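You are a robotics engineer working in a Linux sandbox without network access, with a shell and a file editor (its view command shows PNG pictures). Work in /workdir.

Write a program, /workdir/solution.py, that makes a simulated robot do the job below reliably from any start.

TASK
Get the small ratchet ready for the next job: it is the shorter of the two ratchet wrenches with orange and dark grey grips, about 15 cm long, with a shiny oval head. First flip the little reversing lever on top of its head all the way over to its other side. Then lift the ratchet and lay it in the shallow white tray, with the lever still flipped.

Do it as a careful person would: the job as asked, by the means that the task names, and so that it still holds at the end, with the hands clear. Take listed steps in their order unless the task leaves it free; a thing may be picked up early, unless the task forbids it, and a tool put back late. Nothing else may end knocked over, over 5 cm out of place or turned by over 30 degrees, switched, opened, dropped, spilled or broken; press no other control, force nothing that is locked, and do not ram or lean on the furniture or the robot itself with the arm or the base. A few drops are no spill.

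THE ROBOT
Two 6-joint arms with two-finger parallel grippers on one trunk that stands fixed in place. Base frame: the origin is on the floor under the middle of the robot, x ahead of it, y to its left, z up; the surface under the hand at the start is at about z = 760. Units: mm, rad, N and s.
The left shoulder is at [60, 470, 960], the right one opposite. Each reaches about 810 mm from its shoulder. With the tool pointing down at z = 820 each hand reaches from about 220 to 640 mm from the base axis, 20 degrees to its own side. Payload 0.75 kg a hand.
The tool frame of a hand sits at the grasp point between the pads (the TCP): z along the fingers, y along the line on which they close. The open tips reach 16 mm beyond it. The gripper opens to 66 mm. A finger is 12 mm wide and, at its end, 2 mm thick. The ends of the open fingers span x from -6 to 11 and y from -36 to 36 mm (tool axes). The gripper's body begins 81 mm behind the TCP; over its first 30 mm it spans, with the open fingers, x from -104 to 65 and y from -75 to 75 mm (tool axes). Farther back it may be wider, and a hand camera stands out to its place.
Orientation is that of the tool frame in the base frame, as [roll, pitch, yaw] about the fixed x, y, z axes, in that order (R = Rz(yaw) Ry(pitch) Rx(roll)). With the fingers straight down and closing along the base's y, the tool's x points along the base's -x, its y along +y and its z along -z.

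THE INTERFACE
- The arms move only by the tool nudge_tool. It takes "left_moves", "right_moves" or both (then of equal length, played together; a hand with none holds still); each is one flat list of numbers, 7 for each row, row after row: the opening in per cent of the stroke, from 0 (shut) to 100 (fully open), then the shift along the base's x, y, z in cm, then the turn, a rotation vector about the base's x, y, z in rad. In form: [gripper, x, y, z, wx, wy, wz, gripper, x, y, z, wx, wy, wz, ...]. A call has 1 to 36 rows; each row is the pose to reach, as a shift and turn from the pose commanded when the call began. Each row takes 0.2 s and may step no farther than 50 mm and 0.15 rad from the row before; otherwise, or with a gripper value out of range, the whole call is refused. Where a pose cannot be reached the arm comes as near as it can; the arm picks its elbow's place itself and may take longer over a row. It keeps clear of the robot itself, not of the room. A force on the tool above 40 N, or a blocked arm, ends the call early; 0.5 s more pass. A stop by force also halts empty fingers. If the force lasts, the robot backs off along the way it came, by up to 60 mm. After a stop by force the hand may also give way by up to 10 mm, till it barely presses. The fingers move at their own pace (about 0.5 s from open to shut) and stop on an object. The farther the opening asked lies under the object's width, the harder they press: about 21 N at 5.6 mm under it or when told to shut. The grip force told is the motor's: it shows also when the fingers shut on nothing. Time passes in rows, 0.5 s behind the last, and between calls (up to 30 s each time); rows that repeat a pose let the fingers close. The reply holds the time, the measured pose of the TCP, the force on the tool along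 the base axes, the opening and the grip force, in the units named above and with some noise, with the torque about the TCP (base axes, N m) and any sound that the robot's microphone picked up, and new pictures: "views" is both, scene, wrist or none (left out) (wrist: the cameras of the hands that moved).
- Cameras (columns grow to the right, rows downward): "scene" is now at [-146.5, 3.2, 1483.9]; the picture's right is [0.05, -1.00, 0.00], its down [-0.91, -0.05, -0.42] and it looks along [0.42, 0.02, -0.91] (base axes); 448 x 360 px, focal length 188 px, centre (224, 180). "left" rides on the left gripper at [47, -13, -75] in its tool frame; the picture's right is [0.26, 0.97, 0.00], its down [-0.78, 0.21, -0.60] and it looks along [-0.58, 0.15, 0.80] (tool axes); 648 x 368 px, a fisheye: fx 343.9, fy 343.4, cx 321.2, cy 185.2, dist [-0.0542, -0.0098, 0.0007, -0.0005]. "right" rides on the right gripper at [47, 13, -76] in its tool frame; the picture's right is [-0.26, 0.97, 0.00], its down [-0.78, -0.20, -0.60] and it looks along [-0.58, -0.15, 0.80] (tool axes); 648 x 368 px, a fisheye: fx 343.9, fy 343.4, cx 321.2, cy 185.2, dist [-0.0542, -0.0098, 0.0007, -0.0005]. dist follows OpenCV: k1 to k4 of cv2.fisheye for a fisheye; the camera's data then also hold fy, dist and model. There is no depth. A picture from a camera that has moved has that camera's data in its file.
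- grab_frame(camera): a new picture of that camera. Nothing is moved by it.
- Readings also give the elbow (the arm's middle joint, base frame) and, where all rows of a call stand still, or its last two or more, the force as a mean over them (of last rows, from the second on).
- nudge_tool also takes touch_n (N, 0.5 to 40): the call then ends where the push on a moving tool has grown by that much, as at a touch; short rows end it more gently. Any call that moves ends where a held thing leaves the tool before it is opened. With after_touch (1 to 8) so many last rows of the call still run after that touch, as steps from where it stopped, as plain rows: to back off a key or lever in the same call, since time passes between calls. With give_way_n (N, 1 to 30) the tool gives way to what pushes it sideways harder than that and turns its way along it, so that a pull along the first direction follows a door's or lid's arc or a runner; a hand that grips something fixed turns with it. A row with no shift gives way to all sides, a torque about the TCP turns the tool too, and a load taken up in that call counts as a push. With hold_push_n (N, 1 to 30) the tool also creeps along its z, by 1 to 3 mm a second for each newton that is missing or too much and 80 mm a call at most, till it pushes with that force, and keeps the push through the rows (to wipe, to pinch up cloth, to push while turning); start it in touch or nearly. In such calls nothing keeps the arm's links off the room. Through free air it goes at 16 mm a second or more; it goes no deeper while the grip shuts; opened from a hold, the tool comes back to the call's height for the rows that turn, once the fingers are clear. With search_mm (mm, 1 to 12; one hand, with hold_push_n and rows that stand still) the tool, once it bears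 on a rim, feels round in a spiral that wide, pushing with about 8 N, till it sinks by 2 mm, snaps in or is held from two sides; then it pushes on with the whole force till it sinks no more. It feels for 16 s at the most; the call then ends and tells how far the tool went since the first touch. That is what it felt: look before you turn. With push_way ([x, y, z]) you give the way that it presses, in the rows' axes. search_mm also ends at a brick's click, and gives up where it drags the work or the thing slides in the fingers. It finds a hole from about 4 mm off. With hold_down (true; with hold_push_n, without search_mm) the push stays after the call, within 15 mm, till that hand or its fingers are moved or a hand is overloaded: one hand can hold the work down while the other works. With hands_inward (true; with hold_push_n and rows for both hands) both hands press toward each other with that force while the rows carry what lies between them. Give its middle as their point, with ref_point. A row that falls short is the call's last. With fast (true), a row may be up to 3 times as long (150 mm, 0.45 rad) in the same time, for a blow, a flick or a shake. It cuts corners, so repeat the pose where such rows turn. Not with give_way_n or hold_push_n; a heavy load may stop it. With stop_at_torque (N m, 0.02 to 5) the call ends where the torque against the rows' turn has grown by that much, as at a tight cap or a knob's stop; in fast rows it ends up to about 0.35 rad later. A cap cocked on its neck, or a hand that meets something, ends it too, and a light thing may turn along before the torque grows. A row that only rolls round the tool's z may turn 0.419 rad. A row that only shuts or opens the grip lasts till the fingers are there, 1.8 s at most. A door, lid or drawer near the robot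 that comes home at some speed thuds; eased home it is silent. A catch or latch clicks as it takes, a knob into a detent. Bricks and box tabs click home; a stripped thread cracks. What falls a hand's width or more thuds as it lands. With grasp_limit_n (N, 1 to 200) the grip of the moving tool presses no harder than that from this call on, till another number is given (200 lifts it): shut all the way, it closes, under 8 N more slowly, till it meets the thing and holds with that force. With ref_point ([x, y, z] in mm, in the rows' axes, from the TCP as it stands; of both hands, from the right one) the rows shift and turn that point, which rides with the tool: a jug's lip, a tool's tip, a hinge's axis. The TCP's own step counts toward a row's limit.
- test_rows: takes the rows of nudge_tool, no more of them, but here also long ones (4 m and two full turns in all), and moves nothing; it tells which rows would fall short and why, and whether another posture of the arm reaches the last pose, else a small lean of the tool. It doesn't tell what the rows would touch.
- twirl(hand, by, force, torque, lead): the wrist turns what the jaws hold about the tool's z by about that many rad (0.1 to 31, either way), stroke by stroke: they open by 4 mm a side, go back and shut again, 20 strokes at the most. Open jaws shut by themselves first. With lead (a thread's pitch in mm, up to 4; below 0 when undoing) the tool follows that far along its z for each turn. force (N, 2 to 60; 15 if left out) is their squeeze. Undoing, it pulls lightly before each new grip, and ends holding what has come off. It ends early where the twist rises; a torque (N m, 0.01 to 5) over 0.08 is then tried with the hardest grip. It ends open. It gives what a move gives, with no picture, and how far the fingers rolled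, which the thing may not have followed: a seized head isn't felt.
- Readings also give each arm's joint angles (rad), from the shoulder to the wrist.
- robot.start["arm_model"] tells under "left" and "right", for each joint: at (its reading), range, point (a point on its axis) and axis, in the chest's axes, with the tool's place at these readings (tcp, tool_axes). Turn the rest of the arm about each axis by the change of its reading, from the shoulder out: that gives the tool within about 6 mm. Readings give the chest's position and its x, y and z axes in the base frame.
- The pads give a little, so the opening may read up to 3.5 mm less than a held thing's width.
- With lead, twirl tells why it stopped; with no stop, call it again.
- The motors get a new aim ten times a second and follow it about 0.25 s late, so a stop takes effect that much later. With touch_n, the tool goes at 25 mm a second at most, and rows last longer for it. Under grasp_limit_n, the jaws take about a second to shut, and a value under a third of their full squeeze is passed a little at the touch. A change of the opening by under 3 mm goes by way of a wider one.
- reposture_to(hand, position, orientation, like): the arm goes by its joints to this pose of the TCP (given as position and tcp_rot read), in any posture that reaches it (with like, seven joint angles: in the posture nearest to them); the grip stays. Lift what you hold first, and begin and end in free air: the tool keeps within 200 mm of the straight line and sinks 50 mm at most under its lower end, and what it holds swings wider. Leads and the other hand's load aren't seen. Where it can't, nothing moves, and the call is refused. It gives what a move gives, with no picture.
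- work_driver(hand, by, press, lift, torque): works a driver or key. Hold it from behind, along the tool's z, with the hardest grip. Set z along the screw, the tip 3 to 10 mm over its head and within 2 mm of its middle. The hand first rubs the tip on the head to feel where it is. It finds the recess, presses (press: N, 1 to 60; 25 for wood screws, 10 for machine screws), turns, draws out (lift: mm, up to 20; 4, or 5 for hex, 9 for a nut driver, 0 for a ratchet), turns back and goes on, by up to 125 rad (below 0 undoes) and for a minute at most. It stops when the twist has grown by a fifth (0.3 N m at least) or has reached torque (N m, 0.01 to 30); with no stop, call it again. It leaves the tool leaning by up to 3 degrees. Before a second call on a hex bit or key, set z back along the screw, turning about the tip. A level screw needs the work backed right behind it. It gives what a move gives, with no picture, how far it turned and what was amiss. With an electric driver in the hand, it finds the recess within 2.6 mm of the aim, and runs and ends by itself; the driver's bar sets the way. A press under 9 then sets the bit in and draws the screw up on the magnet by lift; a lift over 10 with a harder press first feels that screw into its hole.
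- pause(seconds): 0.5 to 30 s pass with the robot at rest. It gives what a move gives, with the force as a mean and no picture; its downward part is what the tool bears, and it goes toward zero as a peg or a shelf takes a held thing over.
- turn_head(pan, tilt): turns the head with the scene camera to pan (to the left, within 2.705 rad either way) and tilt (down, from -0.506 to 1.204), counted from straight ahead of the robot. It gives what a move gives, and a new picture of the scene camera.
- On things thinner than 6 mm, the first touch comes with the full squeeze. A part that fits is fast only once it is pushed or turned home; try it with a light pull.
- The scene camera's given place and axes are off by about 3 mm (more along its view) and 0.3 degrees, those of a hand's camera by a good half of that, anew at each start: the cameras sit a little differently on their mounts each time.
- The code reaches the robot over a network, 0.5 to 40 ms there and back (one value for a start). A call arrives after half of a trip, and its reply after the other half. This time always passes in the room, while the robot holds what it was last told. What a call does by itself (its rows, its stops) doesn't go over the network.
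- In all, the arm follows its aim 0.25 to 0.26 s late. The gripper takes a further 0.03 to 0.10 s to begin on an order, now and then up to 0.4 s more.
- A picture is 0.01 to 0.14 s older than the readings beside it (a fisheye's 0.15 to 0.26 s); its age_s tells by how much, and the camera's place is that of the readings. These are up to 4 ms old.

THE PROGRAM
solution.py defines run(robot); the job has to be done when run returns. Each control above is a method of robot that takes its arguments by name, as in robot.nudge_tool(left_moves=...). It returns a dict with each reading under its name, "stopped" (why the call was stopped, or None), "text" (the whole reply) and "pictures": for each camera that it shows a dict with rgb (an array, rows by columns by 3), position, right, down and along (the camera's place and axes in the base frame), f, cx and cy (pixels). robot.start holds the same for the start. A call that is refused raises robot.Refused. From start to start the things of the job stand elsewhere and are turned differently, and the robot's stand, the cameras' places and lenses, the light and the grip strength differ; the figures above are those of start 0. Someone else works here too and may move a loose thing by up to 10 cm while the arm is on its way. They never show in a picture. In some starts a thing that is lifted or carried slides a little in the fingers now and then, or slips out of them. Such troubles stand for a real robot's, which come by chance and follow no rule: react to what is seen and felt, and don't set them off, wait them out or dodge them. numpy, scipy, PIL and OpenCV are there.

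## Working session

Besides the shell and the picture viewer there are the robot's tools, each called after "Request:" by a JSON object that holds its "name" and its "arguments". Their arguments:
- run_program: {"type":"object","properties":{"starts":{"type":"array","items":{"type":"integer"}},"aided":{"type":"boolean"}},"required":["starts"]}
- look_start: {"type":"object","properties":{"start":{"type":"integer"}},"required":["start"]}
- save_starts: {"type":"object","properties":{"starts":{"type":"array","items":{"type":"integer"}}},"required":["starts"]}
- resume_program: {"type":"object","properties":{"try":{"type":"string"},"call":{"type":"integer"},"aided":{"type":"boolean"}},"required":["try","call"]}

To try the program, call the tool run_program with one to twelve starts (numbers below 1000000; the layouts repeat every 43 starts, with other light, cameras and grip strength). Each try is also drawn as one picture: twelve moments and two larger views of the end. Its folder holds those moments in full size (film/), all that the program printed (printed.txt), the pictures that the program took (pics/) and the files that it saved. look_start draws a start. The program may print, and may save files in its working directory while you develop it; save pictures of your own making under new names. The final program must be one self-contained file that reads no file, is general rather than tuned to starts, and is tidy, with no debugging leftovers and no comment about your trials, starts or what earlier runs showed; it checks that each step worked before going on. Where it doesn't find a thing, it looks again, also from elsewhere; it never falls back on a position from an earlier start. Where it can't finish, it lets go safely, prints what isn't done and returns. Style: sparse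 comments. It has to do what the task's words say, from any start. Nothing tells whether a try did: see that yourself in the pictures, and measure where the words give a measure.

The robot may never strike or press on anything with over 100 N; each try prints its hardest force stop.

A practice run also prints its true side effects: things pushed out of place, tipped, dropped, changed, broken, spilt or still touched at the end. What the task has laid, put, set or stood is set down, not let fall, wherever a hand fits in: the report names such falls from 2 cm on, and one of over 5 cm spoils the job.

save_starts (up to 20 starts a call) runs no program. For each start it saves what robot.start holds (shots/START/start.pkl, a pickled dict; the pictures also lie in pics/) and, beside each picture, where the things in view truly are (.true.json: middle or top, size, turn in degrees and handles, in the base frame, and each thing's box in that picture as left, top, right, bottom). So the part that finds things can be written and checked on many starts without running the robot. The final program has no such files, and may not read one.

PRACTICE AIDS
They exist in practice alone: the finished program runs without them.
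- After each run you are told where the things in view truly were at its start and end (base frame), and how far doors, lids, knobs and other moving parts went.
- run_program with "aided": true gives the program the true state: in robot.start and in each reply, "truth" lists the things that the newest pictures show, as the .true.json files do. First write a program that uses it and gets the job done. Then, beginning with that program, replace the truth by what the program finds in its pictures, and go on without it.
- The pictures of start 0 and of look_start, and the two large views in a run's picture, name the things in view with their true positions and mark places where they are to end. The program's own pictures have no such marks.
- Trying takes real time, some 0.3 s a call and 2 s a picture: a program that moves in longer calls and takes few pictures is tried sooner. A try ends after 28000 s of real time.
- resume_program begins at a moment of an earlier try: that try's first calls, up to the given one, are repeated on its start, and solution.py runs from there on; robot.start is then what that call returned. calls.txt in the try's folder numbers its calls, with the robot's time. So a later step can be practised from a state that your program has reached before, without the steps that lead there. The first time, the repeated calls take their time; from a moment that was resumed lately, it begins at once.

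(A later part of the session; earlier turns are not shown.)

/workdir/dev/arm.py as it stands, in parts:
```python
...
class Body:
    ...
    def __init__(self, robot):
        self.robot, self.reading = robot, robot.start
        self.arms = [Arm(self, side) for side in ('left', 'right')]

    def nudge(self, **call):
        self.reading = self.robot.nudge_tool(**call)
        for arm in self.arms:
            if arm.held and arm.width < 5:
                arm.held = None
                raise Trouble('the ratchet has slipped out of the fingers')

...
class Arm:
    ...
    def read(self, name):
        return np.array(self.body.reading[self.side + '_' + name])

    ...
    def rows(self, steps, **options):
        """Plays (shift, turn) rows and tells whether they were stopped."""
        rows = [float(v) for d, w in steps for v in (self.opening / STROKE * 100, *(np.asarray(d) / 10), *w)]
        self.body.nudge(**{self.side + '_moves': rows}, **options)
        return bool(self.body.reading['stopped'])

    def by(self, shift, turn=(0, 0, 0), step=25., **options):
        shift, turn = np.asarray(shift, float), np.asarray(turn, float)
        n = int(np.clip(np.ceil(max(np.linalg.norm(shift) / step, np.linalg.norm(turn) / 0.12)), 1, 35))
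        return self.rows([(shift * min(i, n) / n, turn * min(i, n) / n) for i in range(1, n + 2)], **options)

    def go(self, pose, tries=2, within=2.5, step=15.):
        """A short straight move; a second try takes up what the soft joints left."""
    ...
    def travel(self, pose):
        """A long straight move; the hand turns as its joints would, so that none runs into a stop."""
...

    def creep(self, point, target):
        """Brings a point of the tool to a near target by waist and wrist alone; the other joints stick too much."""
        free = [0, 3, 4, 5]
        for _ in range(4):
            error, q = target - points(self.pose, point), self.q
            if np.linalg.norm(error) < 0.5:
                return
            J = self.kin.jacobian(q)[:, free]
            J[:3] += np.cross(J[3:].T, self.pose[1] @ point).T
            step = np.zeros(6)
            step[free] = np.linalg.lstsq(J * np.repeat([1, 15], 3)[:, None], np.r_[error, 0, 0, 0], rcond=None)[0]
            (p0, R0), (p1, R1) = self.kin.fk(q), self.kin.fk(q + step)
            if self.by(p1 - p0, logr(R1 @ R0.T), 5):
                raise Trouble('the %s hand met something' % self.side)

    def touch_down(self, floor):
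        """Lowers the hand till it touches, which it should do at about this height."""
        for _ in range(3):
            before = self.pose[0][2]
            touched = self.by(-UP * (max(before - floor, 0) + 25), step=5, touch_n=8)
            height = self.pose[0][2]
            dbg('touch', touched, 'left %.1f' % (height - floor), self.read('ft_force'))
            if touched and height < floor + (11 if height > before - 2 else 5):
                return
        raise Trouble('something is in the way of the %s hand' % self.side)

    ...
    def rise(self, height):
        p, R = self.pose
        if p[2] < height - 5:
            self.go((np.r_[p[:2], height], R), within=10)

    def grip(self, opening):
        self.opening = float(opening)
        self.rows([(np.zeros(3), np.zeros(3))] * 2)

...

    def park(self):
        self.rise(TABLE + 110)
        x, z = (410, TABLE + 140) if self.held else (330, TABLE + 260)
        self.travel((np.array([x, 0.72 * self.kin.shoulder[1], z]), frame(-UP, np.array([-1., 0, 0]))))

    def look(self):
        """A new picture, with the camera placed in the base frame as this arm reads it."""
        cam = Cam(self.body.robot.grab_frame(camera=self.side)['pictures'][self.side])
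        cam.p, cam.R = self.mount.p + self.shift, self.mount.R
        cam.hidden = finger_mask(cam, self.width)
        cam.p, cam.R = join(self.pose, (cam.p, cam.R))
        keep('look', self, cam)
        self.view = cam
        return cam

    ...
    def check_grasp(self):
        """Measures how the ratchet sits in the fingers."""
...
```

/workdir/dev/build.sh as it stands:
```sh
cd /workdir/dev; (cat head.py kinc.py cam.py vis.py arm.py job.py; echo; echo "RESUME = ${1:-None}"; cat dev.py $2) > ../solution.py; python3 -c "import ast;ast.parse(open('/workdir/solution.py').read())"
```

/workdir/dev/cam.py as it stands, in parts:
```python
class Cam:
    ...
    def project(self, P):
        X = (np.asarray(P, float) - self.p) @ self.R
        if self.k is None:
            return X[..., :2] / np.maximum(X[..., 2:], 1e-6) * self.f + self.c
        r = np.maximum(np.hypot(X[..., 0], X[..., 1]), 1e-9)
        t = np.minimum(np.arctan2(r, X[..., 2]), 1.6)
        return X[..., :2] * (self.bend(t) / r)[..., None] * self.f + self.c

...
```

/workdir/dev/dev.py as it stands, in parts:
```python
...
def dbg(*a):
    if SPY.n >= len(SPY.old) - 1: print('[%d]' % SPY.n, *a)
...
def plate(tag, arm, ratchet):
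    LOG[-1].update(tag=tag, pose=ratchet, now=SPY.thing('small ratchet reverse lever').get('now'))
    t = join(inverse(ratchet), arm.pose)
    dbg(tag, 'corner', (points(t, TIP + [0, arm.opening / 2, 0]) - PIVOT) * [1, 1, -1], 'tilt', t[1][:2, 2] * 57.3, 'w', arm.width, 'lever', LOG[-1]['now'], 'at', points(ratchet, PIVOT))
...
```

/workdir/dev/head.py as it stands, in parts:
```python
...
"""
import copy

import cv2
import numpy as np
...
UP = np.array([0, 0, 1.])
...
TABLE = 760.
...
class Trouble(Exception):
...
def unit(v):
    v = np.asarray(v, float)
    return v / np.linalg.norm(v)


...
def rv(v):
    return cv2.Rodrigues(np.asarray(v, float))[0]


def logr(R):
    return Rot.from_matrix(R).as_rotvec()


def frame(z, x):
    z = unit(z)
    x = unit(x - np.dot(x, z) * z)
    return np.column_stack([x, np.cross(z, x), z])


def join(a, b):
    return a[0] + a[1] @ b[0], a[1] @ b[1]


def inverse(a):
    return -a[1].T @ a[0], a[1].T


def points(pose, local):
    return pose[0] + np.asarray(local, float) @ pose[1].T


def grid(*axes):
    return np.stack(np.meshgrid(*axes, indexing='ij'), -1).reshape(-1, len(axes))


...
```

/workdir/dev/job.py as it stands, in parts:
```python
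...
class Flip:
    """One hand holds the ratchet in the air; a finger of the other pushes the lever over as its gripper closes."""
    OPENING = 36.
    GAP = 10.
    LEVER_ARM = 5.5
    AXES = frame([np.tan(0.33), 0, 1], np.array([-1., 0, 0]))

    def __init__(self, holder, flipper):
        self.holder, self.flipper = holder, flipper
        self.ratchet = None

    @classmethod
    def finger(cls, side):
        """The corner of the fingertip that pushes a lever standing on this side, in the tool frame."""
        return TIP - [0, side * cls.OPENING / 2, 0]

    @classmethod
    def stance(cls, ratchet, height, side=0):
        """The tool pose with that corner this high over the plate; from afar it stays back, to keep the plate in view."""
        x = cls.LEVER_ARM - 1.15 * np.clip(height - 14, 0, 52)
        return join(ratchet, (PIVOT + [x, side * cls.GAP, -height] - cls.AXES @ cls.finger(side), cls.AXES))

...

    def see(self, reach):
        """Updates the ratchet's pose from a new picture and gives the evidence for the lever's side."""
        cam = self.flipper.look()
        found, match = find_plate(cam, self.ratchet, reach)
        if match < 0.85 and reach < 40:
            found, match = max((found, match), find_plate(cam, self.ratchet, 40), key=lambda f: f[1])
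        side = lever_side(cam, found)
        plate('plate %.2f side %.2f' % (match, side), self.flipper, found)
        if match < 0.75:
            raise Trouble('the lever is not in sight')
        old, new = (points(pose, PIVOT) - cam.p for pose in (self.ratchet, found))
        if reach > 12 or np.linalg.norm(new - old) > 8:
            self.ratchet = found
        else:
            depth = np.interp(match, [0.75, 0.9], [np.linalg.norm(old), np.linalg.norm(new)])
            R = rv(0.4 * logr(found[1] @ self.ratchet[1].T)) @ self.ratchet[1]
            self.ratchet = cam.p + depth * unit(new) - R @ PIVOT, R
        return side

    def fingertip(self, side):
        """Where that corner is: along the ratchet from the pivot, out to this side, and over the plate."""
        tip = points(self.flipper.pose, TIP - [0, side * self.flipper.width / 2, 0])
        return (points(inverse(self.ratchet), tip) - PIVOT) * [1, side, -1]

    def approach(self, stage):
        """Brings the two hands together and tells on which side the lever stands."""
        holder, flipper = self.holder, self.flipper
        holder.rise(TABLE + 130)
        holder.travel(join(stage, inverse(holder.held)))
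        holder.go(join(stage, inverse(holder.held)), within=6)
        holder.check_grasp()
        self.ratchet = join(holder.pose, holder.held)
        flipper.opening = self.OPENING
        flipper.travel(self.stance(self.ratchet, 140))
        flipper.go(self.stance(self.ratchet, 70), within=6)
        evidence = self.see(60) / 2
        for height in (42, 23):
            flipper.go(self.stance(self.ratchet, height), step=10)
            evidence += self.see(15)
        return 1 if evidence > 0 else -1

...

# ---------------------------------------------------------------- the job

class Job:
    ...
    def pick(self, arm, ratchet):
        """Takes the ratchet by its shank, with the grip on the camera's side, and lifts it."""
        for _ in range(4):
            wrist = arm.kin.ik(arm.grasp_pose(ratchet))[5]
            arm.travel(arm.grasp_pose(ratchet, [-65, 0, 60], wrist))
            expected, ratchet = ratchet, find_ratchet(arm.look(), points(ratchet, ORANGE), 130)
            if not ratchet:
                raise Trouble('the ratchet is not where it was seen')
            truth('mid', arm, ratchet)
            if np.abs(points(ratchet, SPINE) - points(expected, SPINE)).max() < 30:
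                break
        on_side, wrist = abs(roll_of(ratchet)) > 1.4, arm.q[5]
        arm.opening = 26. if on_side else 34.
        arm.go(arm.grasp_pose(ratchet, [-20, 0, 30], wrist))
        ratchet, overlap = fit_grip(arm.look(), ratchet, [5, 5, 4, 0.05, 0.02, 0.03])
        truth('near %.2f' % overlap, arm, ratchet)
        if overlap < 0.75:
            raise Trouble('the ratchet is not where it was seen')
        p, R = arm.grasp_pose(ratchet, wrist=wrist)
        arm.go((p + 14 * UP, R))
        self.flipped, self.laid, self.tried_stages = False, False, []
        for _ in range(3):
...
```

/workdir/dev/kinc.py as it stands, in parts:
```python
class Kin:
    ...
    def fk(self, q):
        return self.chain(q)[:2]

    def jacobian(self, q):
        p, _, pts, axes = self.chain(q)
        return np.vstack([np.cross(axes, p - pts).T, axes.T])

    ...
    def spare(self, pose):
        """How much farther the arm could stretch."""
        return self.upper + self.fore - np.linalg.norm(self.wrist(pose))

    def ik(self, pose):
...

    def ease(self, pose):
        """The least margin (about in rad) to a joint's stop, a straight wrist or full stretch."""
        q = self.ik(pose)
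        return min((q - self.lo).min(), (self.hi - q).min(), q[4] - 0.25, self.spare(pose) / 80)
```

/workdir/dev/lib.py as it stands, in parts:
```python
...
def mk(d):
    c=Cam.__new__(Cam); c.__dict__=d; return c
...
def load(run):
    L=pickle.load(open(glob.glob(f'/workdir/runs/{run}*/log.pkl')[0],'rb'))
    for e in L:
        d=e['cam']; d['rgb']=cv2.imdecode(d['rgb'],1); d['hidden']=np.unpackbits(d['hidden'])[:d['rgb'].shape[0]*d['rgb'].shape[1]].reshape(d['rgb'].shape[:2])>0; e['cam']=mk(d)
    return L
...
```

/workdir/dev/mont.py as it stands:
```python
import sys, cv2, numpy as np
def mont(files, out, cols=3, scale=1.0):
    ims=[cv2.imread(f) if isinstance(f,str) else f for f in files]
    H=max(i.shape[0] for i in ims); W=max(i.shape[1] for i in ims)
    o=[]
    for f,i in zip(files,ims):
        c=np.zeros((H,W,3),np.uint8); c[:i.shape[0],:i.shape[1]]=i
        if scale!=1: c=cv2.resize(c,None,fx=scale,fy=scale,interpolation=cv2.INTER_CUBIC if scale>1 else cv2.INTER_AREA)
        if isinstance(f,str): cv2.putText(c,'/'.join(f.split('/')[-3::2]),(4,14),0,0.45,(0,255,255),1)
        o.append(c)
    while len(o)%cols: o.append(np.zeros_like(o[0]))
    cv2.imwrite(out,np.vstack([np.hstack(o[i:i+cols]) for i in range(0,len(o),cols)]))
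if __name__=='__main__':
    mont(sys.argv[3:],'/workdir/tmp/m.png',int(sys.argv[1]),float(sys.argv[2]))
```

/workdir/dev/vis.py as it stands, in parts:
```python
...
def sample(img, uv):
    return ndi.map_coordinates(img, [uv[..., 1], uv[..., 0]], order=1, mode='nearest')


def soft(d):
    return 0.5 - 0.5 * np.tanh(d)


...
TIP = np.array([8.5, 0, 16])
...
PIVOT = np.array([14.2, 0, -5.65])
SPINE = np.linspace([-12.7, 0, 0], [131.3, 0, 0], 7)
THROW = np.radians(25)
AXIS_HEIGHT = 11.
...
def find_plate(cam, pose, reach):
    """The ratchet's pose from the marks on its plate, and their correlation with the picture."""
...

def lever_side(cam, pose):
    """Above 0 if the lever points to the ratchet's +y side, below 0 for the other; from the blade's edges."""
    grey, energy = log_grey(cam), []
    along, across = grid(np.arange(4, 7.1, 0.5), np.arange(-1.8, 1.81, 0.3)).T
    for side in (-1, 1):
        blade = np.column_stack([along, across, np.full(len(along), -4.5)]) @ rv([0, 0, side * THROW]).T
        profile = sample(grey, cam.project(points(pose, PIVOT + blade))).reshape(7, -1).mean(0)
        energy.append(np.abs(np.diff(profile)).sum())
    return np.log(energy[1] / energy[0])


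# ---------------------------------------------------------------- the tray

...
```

View /workdir/tmp/m.png

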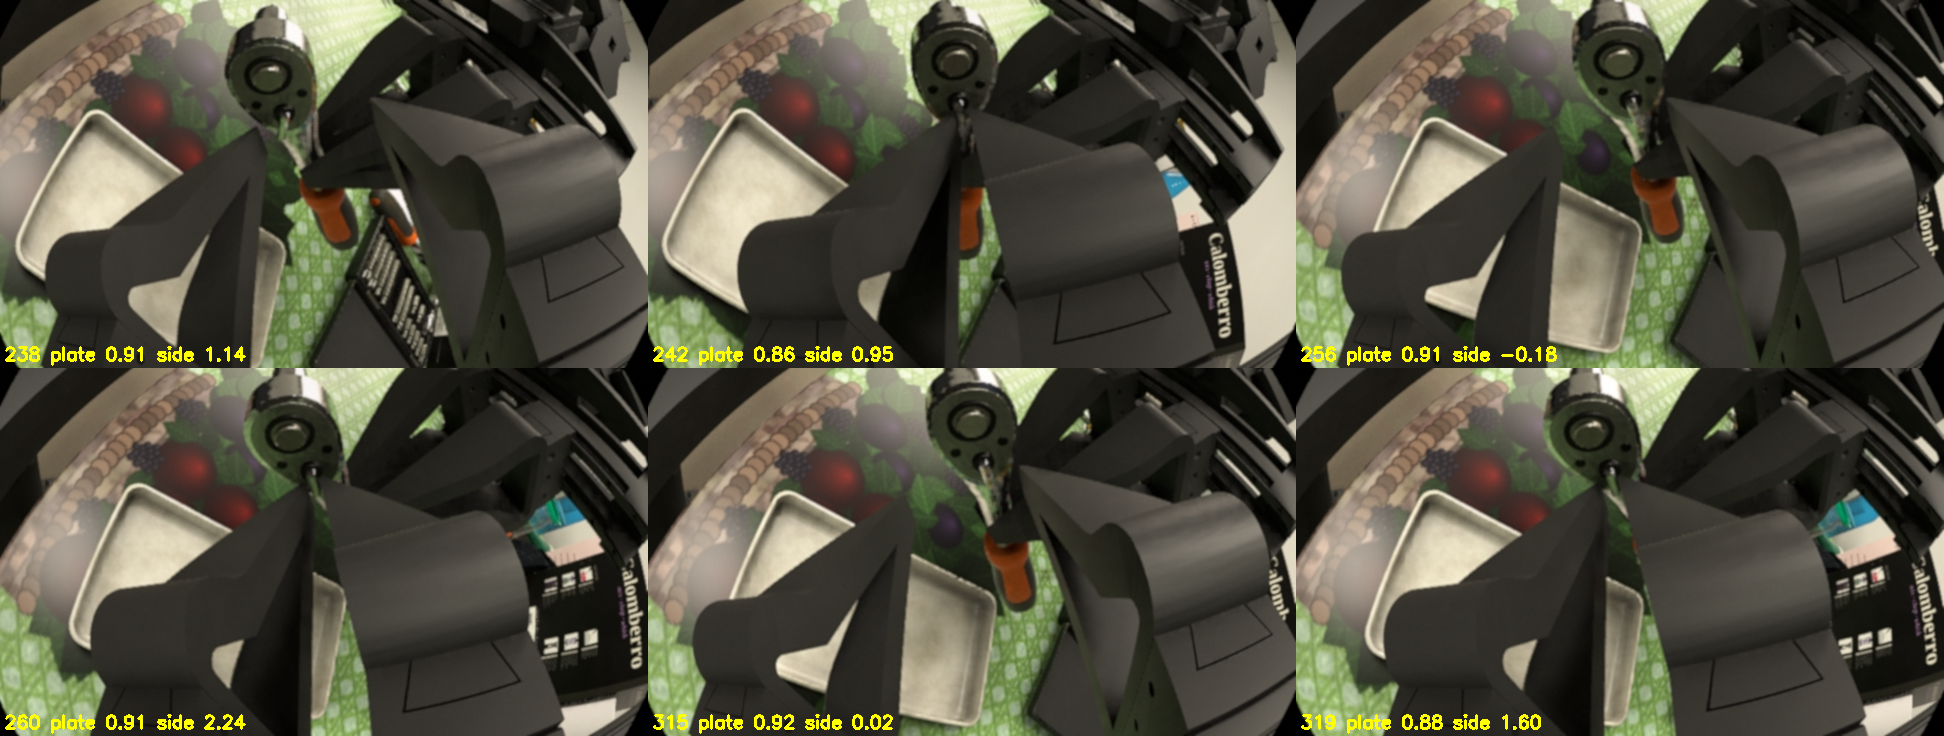

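```bash
cd /workdir/dev; cat > t10.py <<'E'
exec(open('lib.py').read())
S=pickle.load(open('../tmp/lever.pkl','rb'))
for s in S: s['cam']=mk(s['cam'])
S=[s for s in S if s['w']>30 and not s['name'].endswith(('35/136','35/131','35/126'))]
def lever_angle(cam,pose,r0=3.7,r1=5.5,half=1.3,top=3.,tau=.1,side=1.0,edge=0.):
    r,a=grid(np.linspace(r0,r1,5),np.linspace(-1.4,1.4,57)).T
    P=PIVOT+np.column_stack([r*np.cos(a),r*np.sin(a),0*r])
    uv=cam.project(points(pose,P))
    v=np.column_stack([np.log(sample(c.astype('f4'),uv)+15) for c in np.moveaxis(cam.rgb,-1,0)])
    A=np.column_stack([r**0,P[:,1]]); clear=np.abs(a)>side
    odd=np.tanh(np.linalg.norm(v-A@np.linalg.lstsq(A[clear],v[clear],rcond=None)[0],axis=1)/tau)
    eye=points(inverse(pose),cam.p)-PIVOT; lean=eye[:2]/-eye[2]
    angles=np.radians(np.arange(-30,31)); sc=[]
    for t in angles:
        n=np.array([-np.sin(t),np.cos(t)]); d=(P-PIVOT)[:,:2]@n; k=top*lean@n
        m=soft((np.abs(d+k/2)-half-abs(k)/2)/.35)
        sc.append(np.corrcoef(m,odd)[0,1])
    return np.degrees(angles[np.argmax(sc)]),max(sc)
def ev(show=False,**k):
    R=np.array([lever_angle(s['cam'],s['pose'],**k) for s in S]); e=R[:,0]-[s['now'] for s in S]
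    print(k,'med %.1f p90 %.1f max %.0f n>8 %d wrong %d'%(np.median(abs(e)),np.percentile(abs(e),90),abs(e).max(),(abs(e)>8).sum(),(abs(e)>22).sum()))
    if show:
        for s,r,x in zip(S,R,e):
            if abs(x)>5: print('   ',s['name'],'h%d'%s['h'],s['now'],r)
print(len(S)); ev(True)
for k in (dict(tau=.05),dict(tau=.2),dict(tau=.4),dict(r0=3.3),dict(r0=4.2),dict(r1=5),dict(r1=6),dict(top=2),dict(top=4),dict(half=1),dict(half=1.6),dict(side=.9),dict(side=1.1)): ev(**k)
E
python3 t10.py
```

```text
117
{} med 5.0 p90 34.0 max 55 n>8 44 wrong 20
    16.1/70 h1 -25.0 [10.    0.37]
    16.1/85 h2 25.0 [-11.     0.42]
    16.1/87 h22 25.0 [9.   0.38]
    19.0/41 h13 -25.0 [13.    0.38]
    19.0/44 h6 -25.0 [11.    0.37]
    19.0/49 h1 -25.0 [0.   0.35]
    19.0/59 h13 -25.0 [11.    0.34]
    19.0/62 h6 -25.0 [18.    0.35]
    19.0/66 h0 -25.0 [-2.    0.31]
    19.11/33 h64 -25.0 [30.    0.36]
    19.11/36 h42 -25.0 [-11.     0.43]
    19.11/39 h25 -25.0 [-5.    0.43]
    19.11/42 h12 -25.0 [18.    0.38]
    19.11/47 h6 -25.0 [-12.     0.41]
    19.11/52 h1 -25.0 [-11.     0.37]
    19.11/62 h12 -25.0 [-5.    0.35]
    19.11/67 h6 -25.0 [-10.    0.4]
    19.2/40 h12 -25.0 [5.   0.23]
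    19.2/57 h14 -16.4 [-30.     0.33]
    19.2/62 h6 -16.5 [-30.    0.4]
    19.2/67 h0 -16.7 [-30.     0.36]
    20.12/52 h0 -25.0 [-7.    0.38]
    20.12/62 h11 4.2 [22.    0.55]
    20.12/67 h4 4.2 [20.    0.51]
    20.12/72 h-1 4.2 [25.    0.43]
    20.12/78 h22 -25.0 [-18.    0.5]
    20.12/103 h5 25.0 [9.   0.41]
    20.12/108 h-3 25.0 [9.   0.34]
    20.12/113 h-1 25.0 [-30.     0.31]
    20.12/127 h5 -25.0 [9.   0.43]
    20.12/158 h20 25.0 [-9.    0.36]
    20.35/45 h44 -25.0 [-18.     0.54]
    20.35/48 h23 -25.0 [-19.     0.48]
    20.35/50 h13 -25.0 [-16.     0.48]
    20.35/76 h-1 25.0 [-18.     0.56]
    20.35/82 h18 -25.0 [-18.     0.47]
    20.35/100 h0 -25.0 [18.    0.39]
    20.35/238 h-1 25.0 [-4.   0.5]
    20.35/245 h20 -3.7 [-9.    0.54]
    20.35/253 h6 -3.7 [24.    0.43]
    20.35/256 h-1 -3.7 [-10.     0.44]
    20.35/263 h17 11.9 [30.    0.49]
    20.35/266 h13 12.0 [30.    0.49]
    20.35/271 h6 12.0 [-7.    0.46]
    20.35/276 h-3 12.0 [-11.     0.48]
    20.35/283 h17 -12.5 [-4.    0.53]
    20.35/291 h6 -12.6 [12.    0.49]
    20.35/296 h-4 -12.7 [-30.     0.46]
    20.35/311 h6 -2.7 [-11.     0.53]
    20.35/315 h0 -2.7 [-13.     0.47]
    20.35/322 h19 8.6 [14.    0.48]
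{'tau': 0.05} med 5.0 p90 39.4 max 55 n>8 47 wrong 29
{'tau': 0.2} med 5.0 p90 24.0 max 55 n>8 46 wrong 14
{'tau': 0.4} med 6.0 p90 24.4 max 55 n>8 53 wrong 18
{'r0': 3.3} med 9.2 p90 47.0 max 55 n>8 59 wrong 37
{'r0': 4.2} med 5.0 p90 24.0 max 55 n>8 34 wrong 14
{'r1': 5} med 5.0 p90 31.2 max 55 n>8 39 wrong 18
{'r1': 6} med 5.0 p90 32.4 max 55 n>8 47 wrong 22
{'top': 2} med 6.1 p90 32.0 max 55 n>8 52 wrong 20
{'top': 4} med 5.0 p90 41.0 max 55 n>8 45 wrong 28
{'half': 1} med 5.0 p90 31.4 max 55 n>8 46 wrong 22
{'half': 1.6} med 5.0 p90 34.4 max 55 n>8 42 wrong 19
{'side': 0.9} med 5.0 p90 37.4 max 55 n>8 45 wrong 23
{'side': 1.1} med 5.0 p90 30.0 max 55 n>8 39 wrong 19
```

```bash
cd /workdir/dev; cat > t10.py <<'E'
exec(open('lib.py').read())
S=pickle.load(open('../tmp/lever.pkl','rb'))
for s in S: s['cam']=mk(s['cam']); s['log']=[np.log(c.astype('f4')+15) for c in np.moveaxis(s['cam'].rgb,-1,0)]
S=[s for s in S if s['w']>30 and not s['name'].endswith(('35/136','35/131','35/126'))]
ANG=np.arange(-30,31,2.5)
def scores(s,r0=2,r1=8.5,z=2.5,half=2.,lam=1.,c=.02,mode=0,pw=1):
    cam,pose=s['cam'],s['pose']; out=[]
    al,ac=np.arange(r0,r1,.4),np.arange(-half,half+.01,.25)
    for t in np.radians(ANG):
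        P=PIVOT+grid(al,ac,[-z])@rv([0,0,t]).T
        uv=cam.project(points(pose,P)); v=np.stack([sample(ch,uv) for ch in s['log']],-1).reshape(len(al),len(ac),3)
        ga,gc=np.gradient(v,.4,.25,axis=(0,1)); A,C=np.linalg.norm(ga,axis=-1),np.linalg.norm(gc,axis=-1)
        if mode==0: out.append((np.linalg.norm(gc.mean(0),axis=-1)**pw).mean()-lam*(A**pw).mean())
        elif mode==1: out.append(((C-lam*A)/(np.hypot(A,C)+c)).mean())
        elif mode==2:
            g=gc/(np.hypot(A,C)+c)[...,None]; out.append((np.linalg.norm(g.mean(0),axis=-1)**pw).mean()-lam*(A/(np.hypot(A,C)+c)).mean())
    return np.array(out)
def ev(show=False,**k):
    R=[scores(s,**k) for s in S]; e=np.array([ANG[r.argmax()] for r in R])-[s['now'] for s in S]
    print(k,'med %.1f p90 %.1f max %.0f n>5 %d n>8 %d wrong %d'%(np.median(abs(e)),np.percentile(abs(e),90),abs(e).max(),(abs(e)>5).sum(),(abs(e)>8).sum(),(abs(e)>22).sum()))
    if show:
        for s,r,x in zip(S,R,e):
            if abs(x)>5: print('   ',s['name'],'h%d'%s['h'],s['now'],ANG[r.argmax()],'%.2f'%r.max())
if __name__=='__main__':
  for k in (dict(mode=0),dict(mode=0,lam=0),dict(mode=0,pw=.5),dict(mode=1),dict(mode=1,c=.1),dict(mode=1,lam=2),dict(mode=2),dict(mode=2,lam=0),dict(mode=2,c=.1),dict(mode=2,c=.1,lam=0),dict(mode=2,c=.1,lam=.5),dict(mode=2,c=.05,lam=.5,pw=2)): ev(**k)
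E
python3 t10.py
```

```text
{'mode': 0} med 2.5 p90 7.5 max 32 n>5 15 n>8 7 wrong 2
{'mode': 0, 'lam': 0} med 2.5 p90 6.0 max 40 n>5 12 n>8 6 wrong 2
{'mode': 0, 'pw': 0.5} med 2.5 p90 7.5 max 32 n>5 20 n>8 6 wrong 1
{'mode': 1} med 2.5 p90 5.0 max 38 n>5 11 n>8 5 wrong 1
{'mode': 1, 'c': 0.1} med 2.5 p90 5.0 max 15 n>5 10 n>8 4 wrong 0
{'mode': 1, 'lam': 2} med 2.5 p90 5.1 max 35 n>5 12 n>8 5 wrong 1
{'mode': 2} med 2.5 p90 5.7 max 18 n>5 12 n>8 4 wrong 0
{'mode': 2, 'lam': 0} med 2.5 p90 5.7 max 35 n>5 12 n>8 7 wrong 1
{'mode': 2, 'c': 0.1} med 2.5 p90 7.4 max 18 n>5 14 n>8 3 wrong 0
{'mode': 2, 'c': 0.1, 'lam': 0} med 2.5 p90 5.7 max 38 n>5 12 n>8 5 wrong 1
{'mode': 2, 'c': 0.1, 'lam': 0.5} med 2.5 p90 5.7 max 18 n>5 12 n>8 3 wrong 0
{'mode': 2, 'c': 0.05, 'lam': 0.5, 'pw': 2} med 2.5 p90 7.0 max 18 n>5 13 n>8 3 wrong 0
```

```bash
cd /workdir/dev; cat > t11.py <<'E'
__name__='x'; exec(open('t10.py').read())
b=dict(mode=1,c=.1)
for k in (dict(),dict(c=.06),dict(c=.2),dict(r0=1),dict(r0=3),dict(r1=7.5),dict(r1=9.5),dict(z=2),dict(z=3),dict(z=3.5),dict(half=1.5),dict(half=1.75),dict(half=2.5),dict(lam=.5),dict(lam=1.5)): ev(**{**b,**k})
ev(True,**b)
E
python3 t11.py
```

```text
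{'mode': 1, 'c': 0.1} med 2.5 p90 5.0 max 15 n>5 10 n>8 4 wrong 0
{'mode': 1, 'c': 0.06} med 2.5 p90 5.0 max 38 n>5 11 n>8 5 wrong 1
{'mode': 1, 'c': 0.2} med 2.5 p90 5.0 max 22 n>5 9 n>8 5 wrong 1
{'mode': 1, 'c': 0.1, 'r0': 1} med 2.5 p90 5.0 max 15 n>5 8 n>8 4 wrong 0
{'mode': 1, 'c': 0.1, 'r0': 3} med 2.5 p90 5.0 max 25 n>5 7 n>8 5 wrong 1
{'mode': 1, 'c': 0.1, 'r1': 7.5} med 2.5 p90 7.4 max 15 n>5 14 n>8 7 wrong 0
{'mode': 1, 'c': 0.1, 'r1': 9.5} med 2.5 p90 6.0 max 38 n>5 12 n>8 8 wrong 2
{'mode': 1, 'c': 0.1, 'z': 2} med 2.5 p90 7.4 max 15 n>5 15 n>8 7 wrong 0
{'mode': 1, 'c': 0.1, 'z': 3} med 2.5 p90 5.0 max 35 n>5 12 n>8 5 wrong 2
{'mode': 1, 'c': 0.1, 'z': 3.5} med 1.3 p90 6.0 max 38 n>5 12 n>8 5 wrong 2
{'mode': 1, 'c': 0.1, 'half': 1.5} med 2.5 p90 8.9 max 25 n>5 26 n>8 14 wrong 2
{'mode': 1, 'c': 0.1, 'half': 1.75} med 2.5 p90 7.5 max 25 n>5 21 n>8 9 wrong 2
{'mode': 1, 'c': 0.1, 'half': 2.5} med 5.0 p90 7.5 max 35 n>5 37 n>8 6 wrong 1
{'mode': 1, 'c': 0.1, 'lam': 0.5} med 2.5 p90 5.0 max 25 n>5 9 n>8 5 wrong 1
{'mode': 1, 'c': 0.1, 'lam': 1.5} med 2.5 p90 5.0 max 38 n>5 11 n>8 6 wrong 1
{'mode': 1, 'c': 0.1} med 2.5 p90 5.0 max 15 n>5 10 n>8 4 wrong 0
    16.1/85 h2 25.0 15.0 0.32
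    16.1/87 h22 25.0 12.5 0.25
    20.12/98 h12 25.0 10.0 0.20
    20.12/108 h-3 25.0 15.0 0.53
    20.35/45 h44 -25.0 -17.5 0.29
    20.35/64 h15 25.0 17.5 0.39
    20.35/107 h0 -25.0 -17.5 0.49
    20.35/113 h13 25.0 17.5 0.43
    20.35/196 h69 24.9 17.5 0.32
    20.35/199 h41 24.9 17.5 0.29
```

```bash
cd /workdir/dev
python3 - <<'E'
s=open('vis.py').read()
old=s[s.index('def lever_side'):s.index('# ---------------------------------------------------------------- the tray')]
new='''def lever_votes(cam, pose):
    """For each of the lever's angles (toward the ratchet's +y), how well the picture's edges run along such a blade."""
    colours = [np.log(c.astype('f4') + 15) for c in np.moveaxis(cam.rgb, -1, 0)]
    along, across, votes = np.arange(1, 8.5, 0.4), np.arange(-2, 2.01, 0.25), []
    for angle in np.radians(LEVER_ANGLES):
        uv = cam.project(points(pose, PIVOT + grid(along, across, [-2.5]) @ rv([0, 0, angle]).T))
        strip = np.stack([sample(c, uv) for c in colours], -1).reshape(len(along), len(across), 3)
        a, b = (np.linalg.norm(g, axis=-1) for g in np.gradient(strip, 0.4, 0.25, axis=(0, 1)))
        votes.append(((b - a) / (np.hypot(a, b) + 0.1)).mean())
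    return np.array(votes)


'''
s=s.replace(old,new).replace("THROW = np.radians(25)","LEVER_ANGLES = np.arange(-30, 31, 2.5)")
open('vis.py','w').write(s)

s=open('arm.py').read()
old=s[s.index('    def creep'):s.index('    def touch_down')]
new='''    def creep(self, point, target):
        """Brings a point of the tool to a near target, if it can by waist and wrist alone; the other joints stick."""
        free = [0, 3, 4, 5]
        for _ in range(4):
            error, q = target - points(self.pose, point), self.q
            if np.linalg.norm(error) < 0.5:
                return
            J = self.kin.jacobian(q)[:, free]
            J[:3] += np.cross(J[3:].T, self.pose[1] @ point).T
            step = np.zeros(6)
            step[free] = np.linalg.lstsq(J * np.repeat([1, 15], 3)[:, None], np.r_[error, 0, 0, 0], rcond=None)[0]
            (p0, R0), (p1, R1) = self.kin.fk(q), self.kin.fk(q + step)
            easy = np.abs(step).max() < 0.25 and self.kin.margin(q + step) > 0.05
            if self.by(*((p1 - p0, logr(R1 @ R0.T)) if easy else (error,)), step=5):
                raise Trouble('the %s hand met something' % self.side)

'''
s=s.replace(old,new)
old=s[s.index('    def park'):s.index('    def look')]
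new='''    def park(self):
        self.rise(TABLE + 110)
        x, z = (410, TABLE + 140) if self.held else (330, TABLE + 260)
        pose = np.array([x, 0.72 * self.kin.shoulder[1], z]), frame(-UP, np.array([-1., 0, 0]))
        self.travel(pose)
        posture = self.kin.ik(pose)
        if np.abs(self.q - posture).max() > 0.4:
            self.body.act('reposture_to', hand=self.side, position=pose[0].tolist(), orientation=[np.pi, 0, np.pi],
                          like=np.insert(posture, 2, 0).tolist())

'''
s=s.replace(old,new)
s=s.replace('''    def nudge(self, **call):
        self.reading = self.robot.nudge_tool(**call)
''','''    def act(self, control, **arguments):
        self.reading = getattr(self.robot, control)(**arguments)
''').replace("self.body.nudge(**{","self.body.act('nudge_tool', **{")
open('arm.py','w').write(s)

s=open('kinc.py').read()
old=s[s.index('    def ease'):]
new='''    def margin(self, q):
        """How far the joints are from a stop and the wrist from being straight."""
        return min((q - self.lo).min(), (self.hi - q).min(), q[4] - 0.25)

    def ease(self, pose):
        return min(self.margin(self.ik(pose)), self.spare(pose) / 80)


'''
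s=s.replace(old,new)
open('kinc.py','w').write(s)

s=open('job.py').read()
old=s[s.index('    def see(self'):s.index('# ---------------------------------------------------------------- the job')]
new='''    def see(self, reach):
        """Updates the ratchet's pose and the votes on the lever's angle from a new picture."""
        cam = self.flipper.look()
        found, match = find_plate(cam, self.ratchet, reach)
        if match < 0.85 and reach < 40:
            found, match = max((found, match), find_plate(cam, self.ratchet, 40), key=lambda f: f[1])
        plate('plate %.2f angle %.0f' % (match, LEVER_ANGLES[lever_votes(cam, found).argmax()]), self.flipper, found)
        if not match > 0.75:
            raise Trouble('the lever is not in sight')
        self.votes = self.votes + lever_votes(cam, found)
        old, new = (points(pose, PIVOT) - cam.p for pose in (self.ratchet, found))
        if reach > 12 or np.linalg.norm(new - old) > 8:
            self.ratchet = found
        else:
            depth = np.interp(match, [0.75, 0.9], [np.linalg.norm(old), np.linalg.norm(new)])
            R = rv(0.4 * logr(found[1] @ self.ratchet[1].T)) @ self.ratchet[1]
            self.ratchet = cam.p + depth * unit(new) - R @ PIVOT, R

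    def angle(self):
        """The lever's angle in degrees, from all pictures since it was last touched; its stops are at 25 either way."""
        return LEVER_ANGLES[np.argmax(self.votes)]

    def fingertip(self, side):
        """Where the pushing corner is: along the ratchet from the pivot, out to this side, and over the plate."""
        tip = points(self.flipper.pose, self.finger(side, self.flipper.opening))
        return (points(inverse(self.ratchet), tip) - PIVOT) * [1, side, -1]

    def creep(self, side, out, height):
        goal = points(self.ratchet, PIVOT + [self.LEVER_ARM, side * out, -height])
        self.flipper.creep(self.finger(side, self.flipper.opening), goal)

    def approach(self, stage):
        """Brings the two hands together and tells on which side the lever stands."""
        holder, flipper = self.holder, self.flipper
        holder.rise(TABLE + 130)
        holder.travel(join(stage, inverse(holder.held)))
        holder.go(join(stage, inverse(holder.held)), within=6)
        holder.check_grasp()
        self.ratchet = join(holder.pose, holder.held)
        flipper.opening = self.OPENING
        flipper.travel(self.stance(self.ratchet, 140))
        for height, reach in ((70, 60), (42, 15), (23, 15)):
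            flipper.go(self.stance(self.ratchet, height), within=height / 10, step=10)
            self.see(reach)
        return 1 if self.angle() > 0 else -1

    def line_up(self, side, height):
        """Sets the fingertip beside the lever's blade, this high over the plate."""
        self.flipper.go(self.stance(self.ratchet, 13, side), step=10)
        self.see(10)
        for over in (6, height, height, height, height):
            self.creep(side, self.GAP, over)
            self.see(6)
            miss = np.abs(self.fingertip(side) - [self.LEVER_ARM, self.GAP, height])
            if (miss < [1.5, 2, 0.9]).all():
                return
        if (miss > [2.5, 3, 1.6]).any():
            raise Trouble('the fingertip does not come to the lever')

    def push(self, side, height):
        """Pushes the lever away from this side, and tells whether it is at its far stop."""
        self.line_up(side, height)
        gap, was_over = self.fingertip(side)[1], side * self.angle() < -19
        sounds = self.flipper.body.sounds = []
        for beyond in (2, 4.5):
            clicked = 'click' in sounds
            self.flipper.grip(self.OPENING - 2 * (gap + beyond))
        self.see(6)
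        # The arms give way, so the push goes on in small steps till one has followed the lever's click.
        for _ in range(5):
            along, out, over = self.fingertip(side)
            if clicked or was_over or along > 9 or not -2.5 < out < 4:
                break
            clicked = 'click' in sounds
            self.creep(side, out - 2.5, height)
            self.see(6)
        along, out, over = self.fingertip(side)
        self.flipper.grip(self.OPENING)
        self.flipper.go(self.stance(self.ratchet, 23, side), 1, step=10)
        self.votes = 0
        self.see(15)
        dbg('pushed', sounds, was_over, 'out %.1f over %.1f angle %.0f' % (out, over, self.angle()))
        return side * self.angle() < 0 and ('click' in sounds or (was_over and out < 1 and over < 2))

    def finish(self, side):
        if not any(self.push(side, height) for height in (-0.7, -1.6, 0.3, -0.7)):
            raise Trouble('the lever has not gone over')
        self.flipper.go(self.stance(self.ratchet, 140), 1, step=25)
        self.flipper.park()


'''
s=s.replace(old,new)
s=s.replace("""    GAP = 10.
""","""    GAP = 9.
""").replace("""        self.ratchet = None

    @classmethod
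    def finger(cls, side):
        \"\"\"The corner of the fingertip that pushes a lever standing on this side, in the tool frame.\"\"\"
        return TIP - [0, side * cls.OPENING / 2, 0]
""","""        self.ratchet, self.votes = None, 0

    @staticmethod
    def finger(side, opening):
        \"\"\"The corner of the fingertip that pushes a lever standing on this side, in the tool frame.\"\"\"
        return TIP - [0, side * opening / 2, 0]
""").replace("cls.AXES @ cls.finger(side), cls.AXES","cls.AXES @ cls.finger(side, cls.OPENING), cls.AXES")
s=s.replace("""            if np.abs(points(ratchet, SPINE) - points(expected, SPINE)).max() < 30:
                break
""","""            if np.abs(points(ratchet, SPINE) - points(expected, SPINE)).max() < 30:
                break
        else:
            raise Trouble('the views of the ratchet disagree')
""")
open('job.py','w').write(s)
s=open('arm.py').read()
s=s.replace("self.robot, self.reading = robot, robot.start\n        self.arms","self.robot, self.reading, self.sounds = robot, robot.start, []\n        self.arms")
s=s.replace("""(**arguments)
        for arm in self.arms:""","""(**arguments)
        self.sounds += re.findall(r'\\w+', str(self.reading.get('heard', '')))
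        for arm in self.arms:""")
open('arm.py','w').write(s)
s=open('head.py').read().replace("import copy\n","import copy\nimport re\n"); open('head.py','w').write(s)
E
python3 - <<'E'
import pickle
R=pickle.load(open('/workdir/runs/020_start35/replies.pkl','rb'))
print([(i,r.get('heard')) for i,r in enumerate(R) if r.get('heard')]); print(R[59]['text'])
E
sh build.sh
```

```text
[(59, 'click'), (77, 'click'), (108, 'click')]
t: 82.3
left_position: [336.1, 8.2, 914.0]
left_tcp_rot: [-1.735, 0.047, -3.004]
left_ft_force: [4.5, -5.0, -7.2]
left_mean force: [3.62, -4.29, -7.74]
left_torque: [0.24, -0.04, -0.03]
left_gripper_width: 8.5
left_grip_force: 22.8
left_joint angles: [0.822, 0.499, 0.0, 2.047, 2.375, 0.941, -1.213]
left_elbow: [191.9, 324.7, 1195.5]
right_position: [301.2, -24.6, 921.2]
right_tcp_rot: [1.993, 0.206, 2.772]
right_ft_force: [-1.8, -5.8, 6.0]
right_mean force: [-2.2, -6.65, 5.67]
right_torque: [-0.33, 0.12, 0.05]
right_gripper_width: 14.9
right_grip_force: 0.0
right_joint angles: [1.054, 0.262, 0.0, 2.199, 3.03, 0.48, -1.719]
right_elbow: [127.6, -350.0, 1231.1]
right joints allow a turn about the tool's z of: [4.712, -1.222]
chest position: [0.1, -0.1, 960.1]
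chest axes: [[1.0, 0.0, 0.0], [0.0, 1.0, 0.0], [0.0, 0.0, 1.0]]
head pan, tilt: [-0.002, 1.098]
heard: click
```

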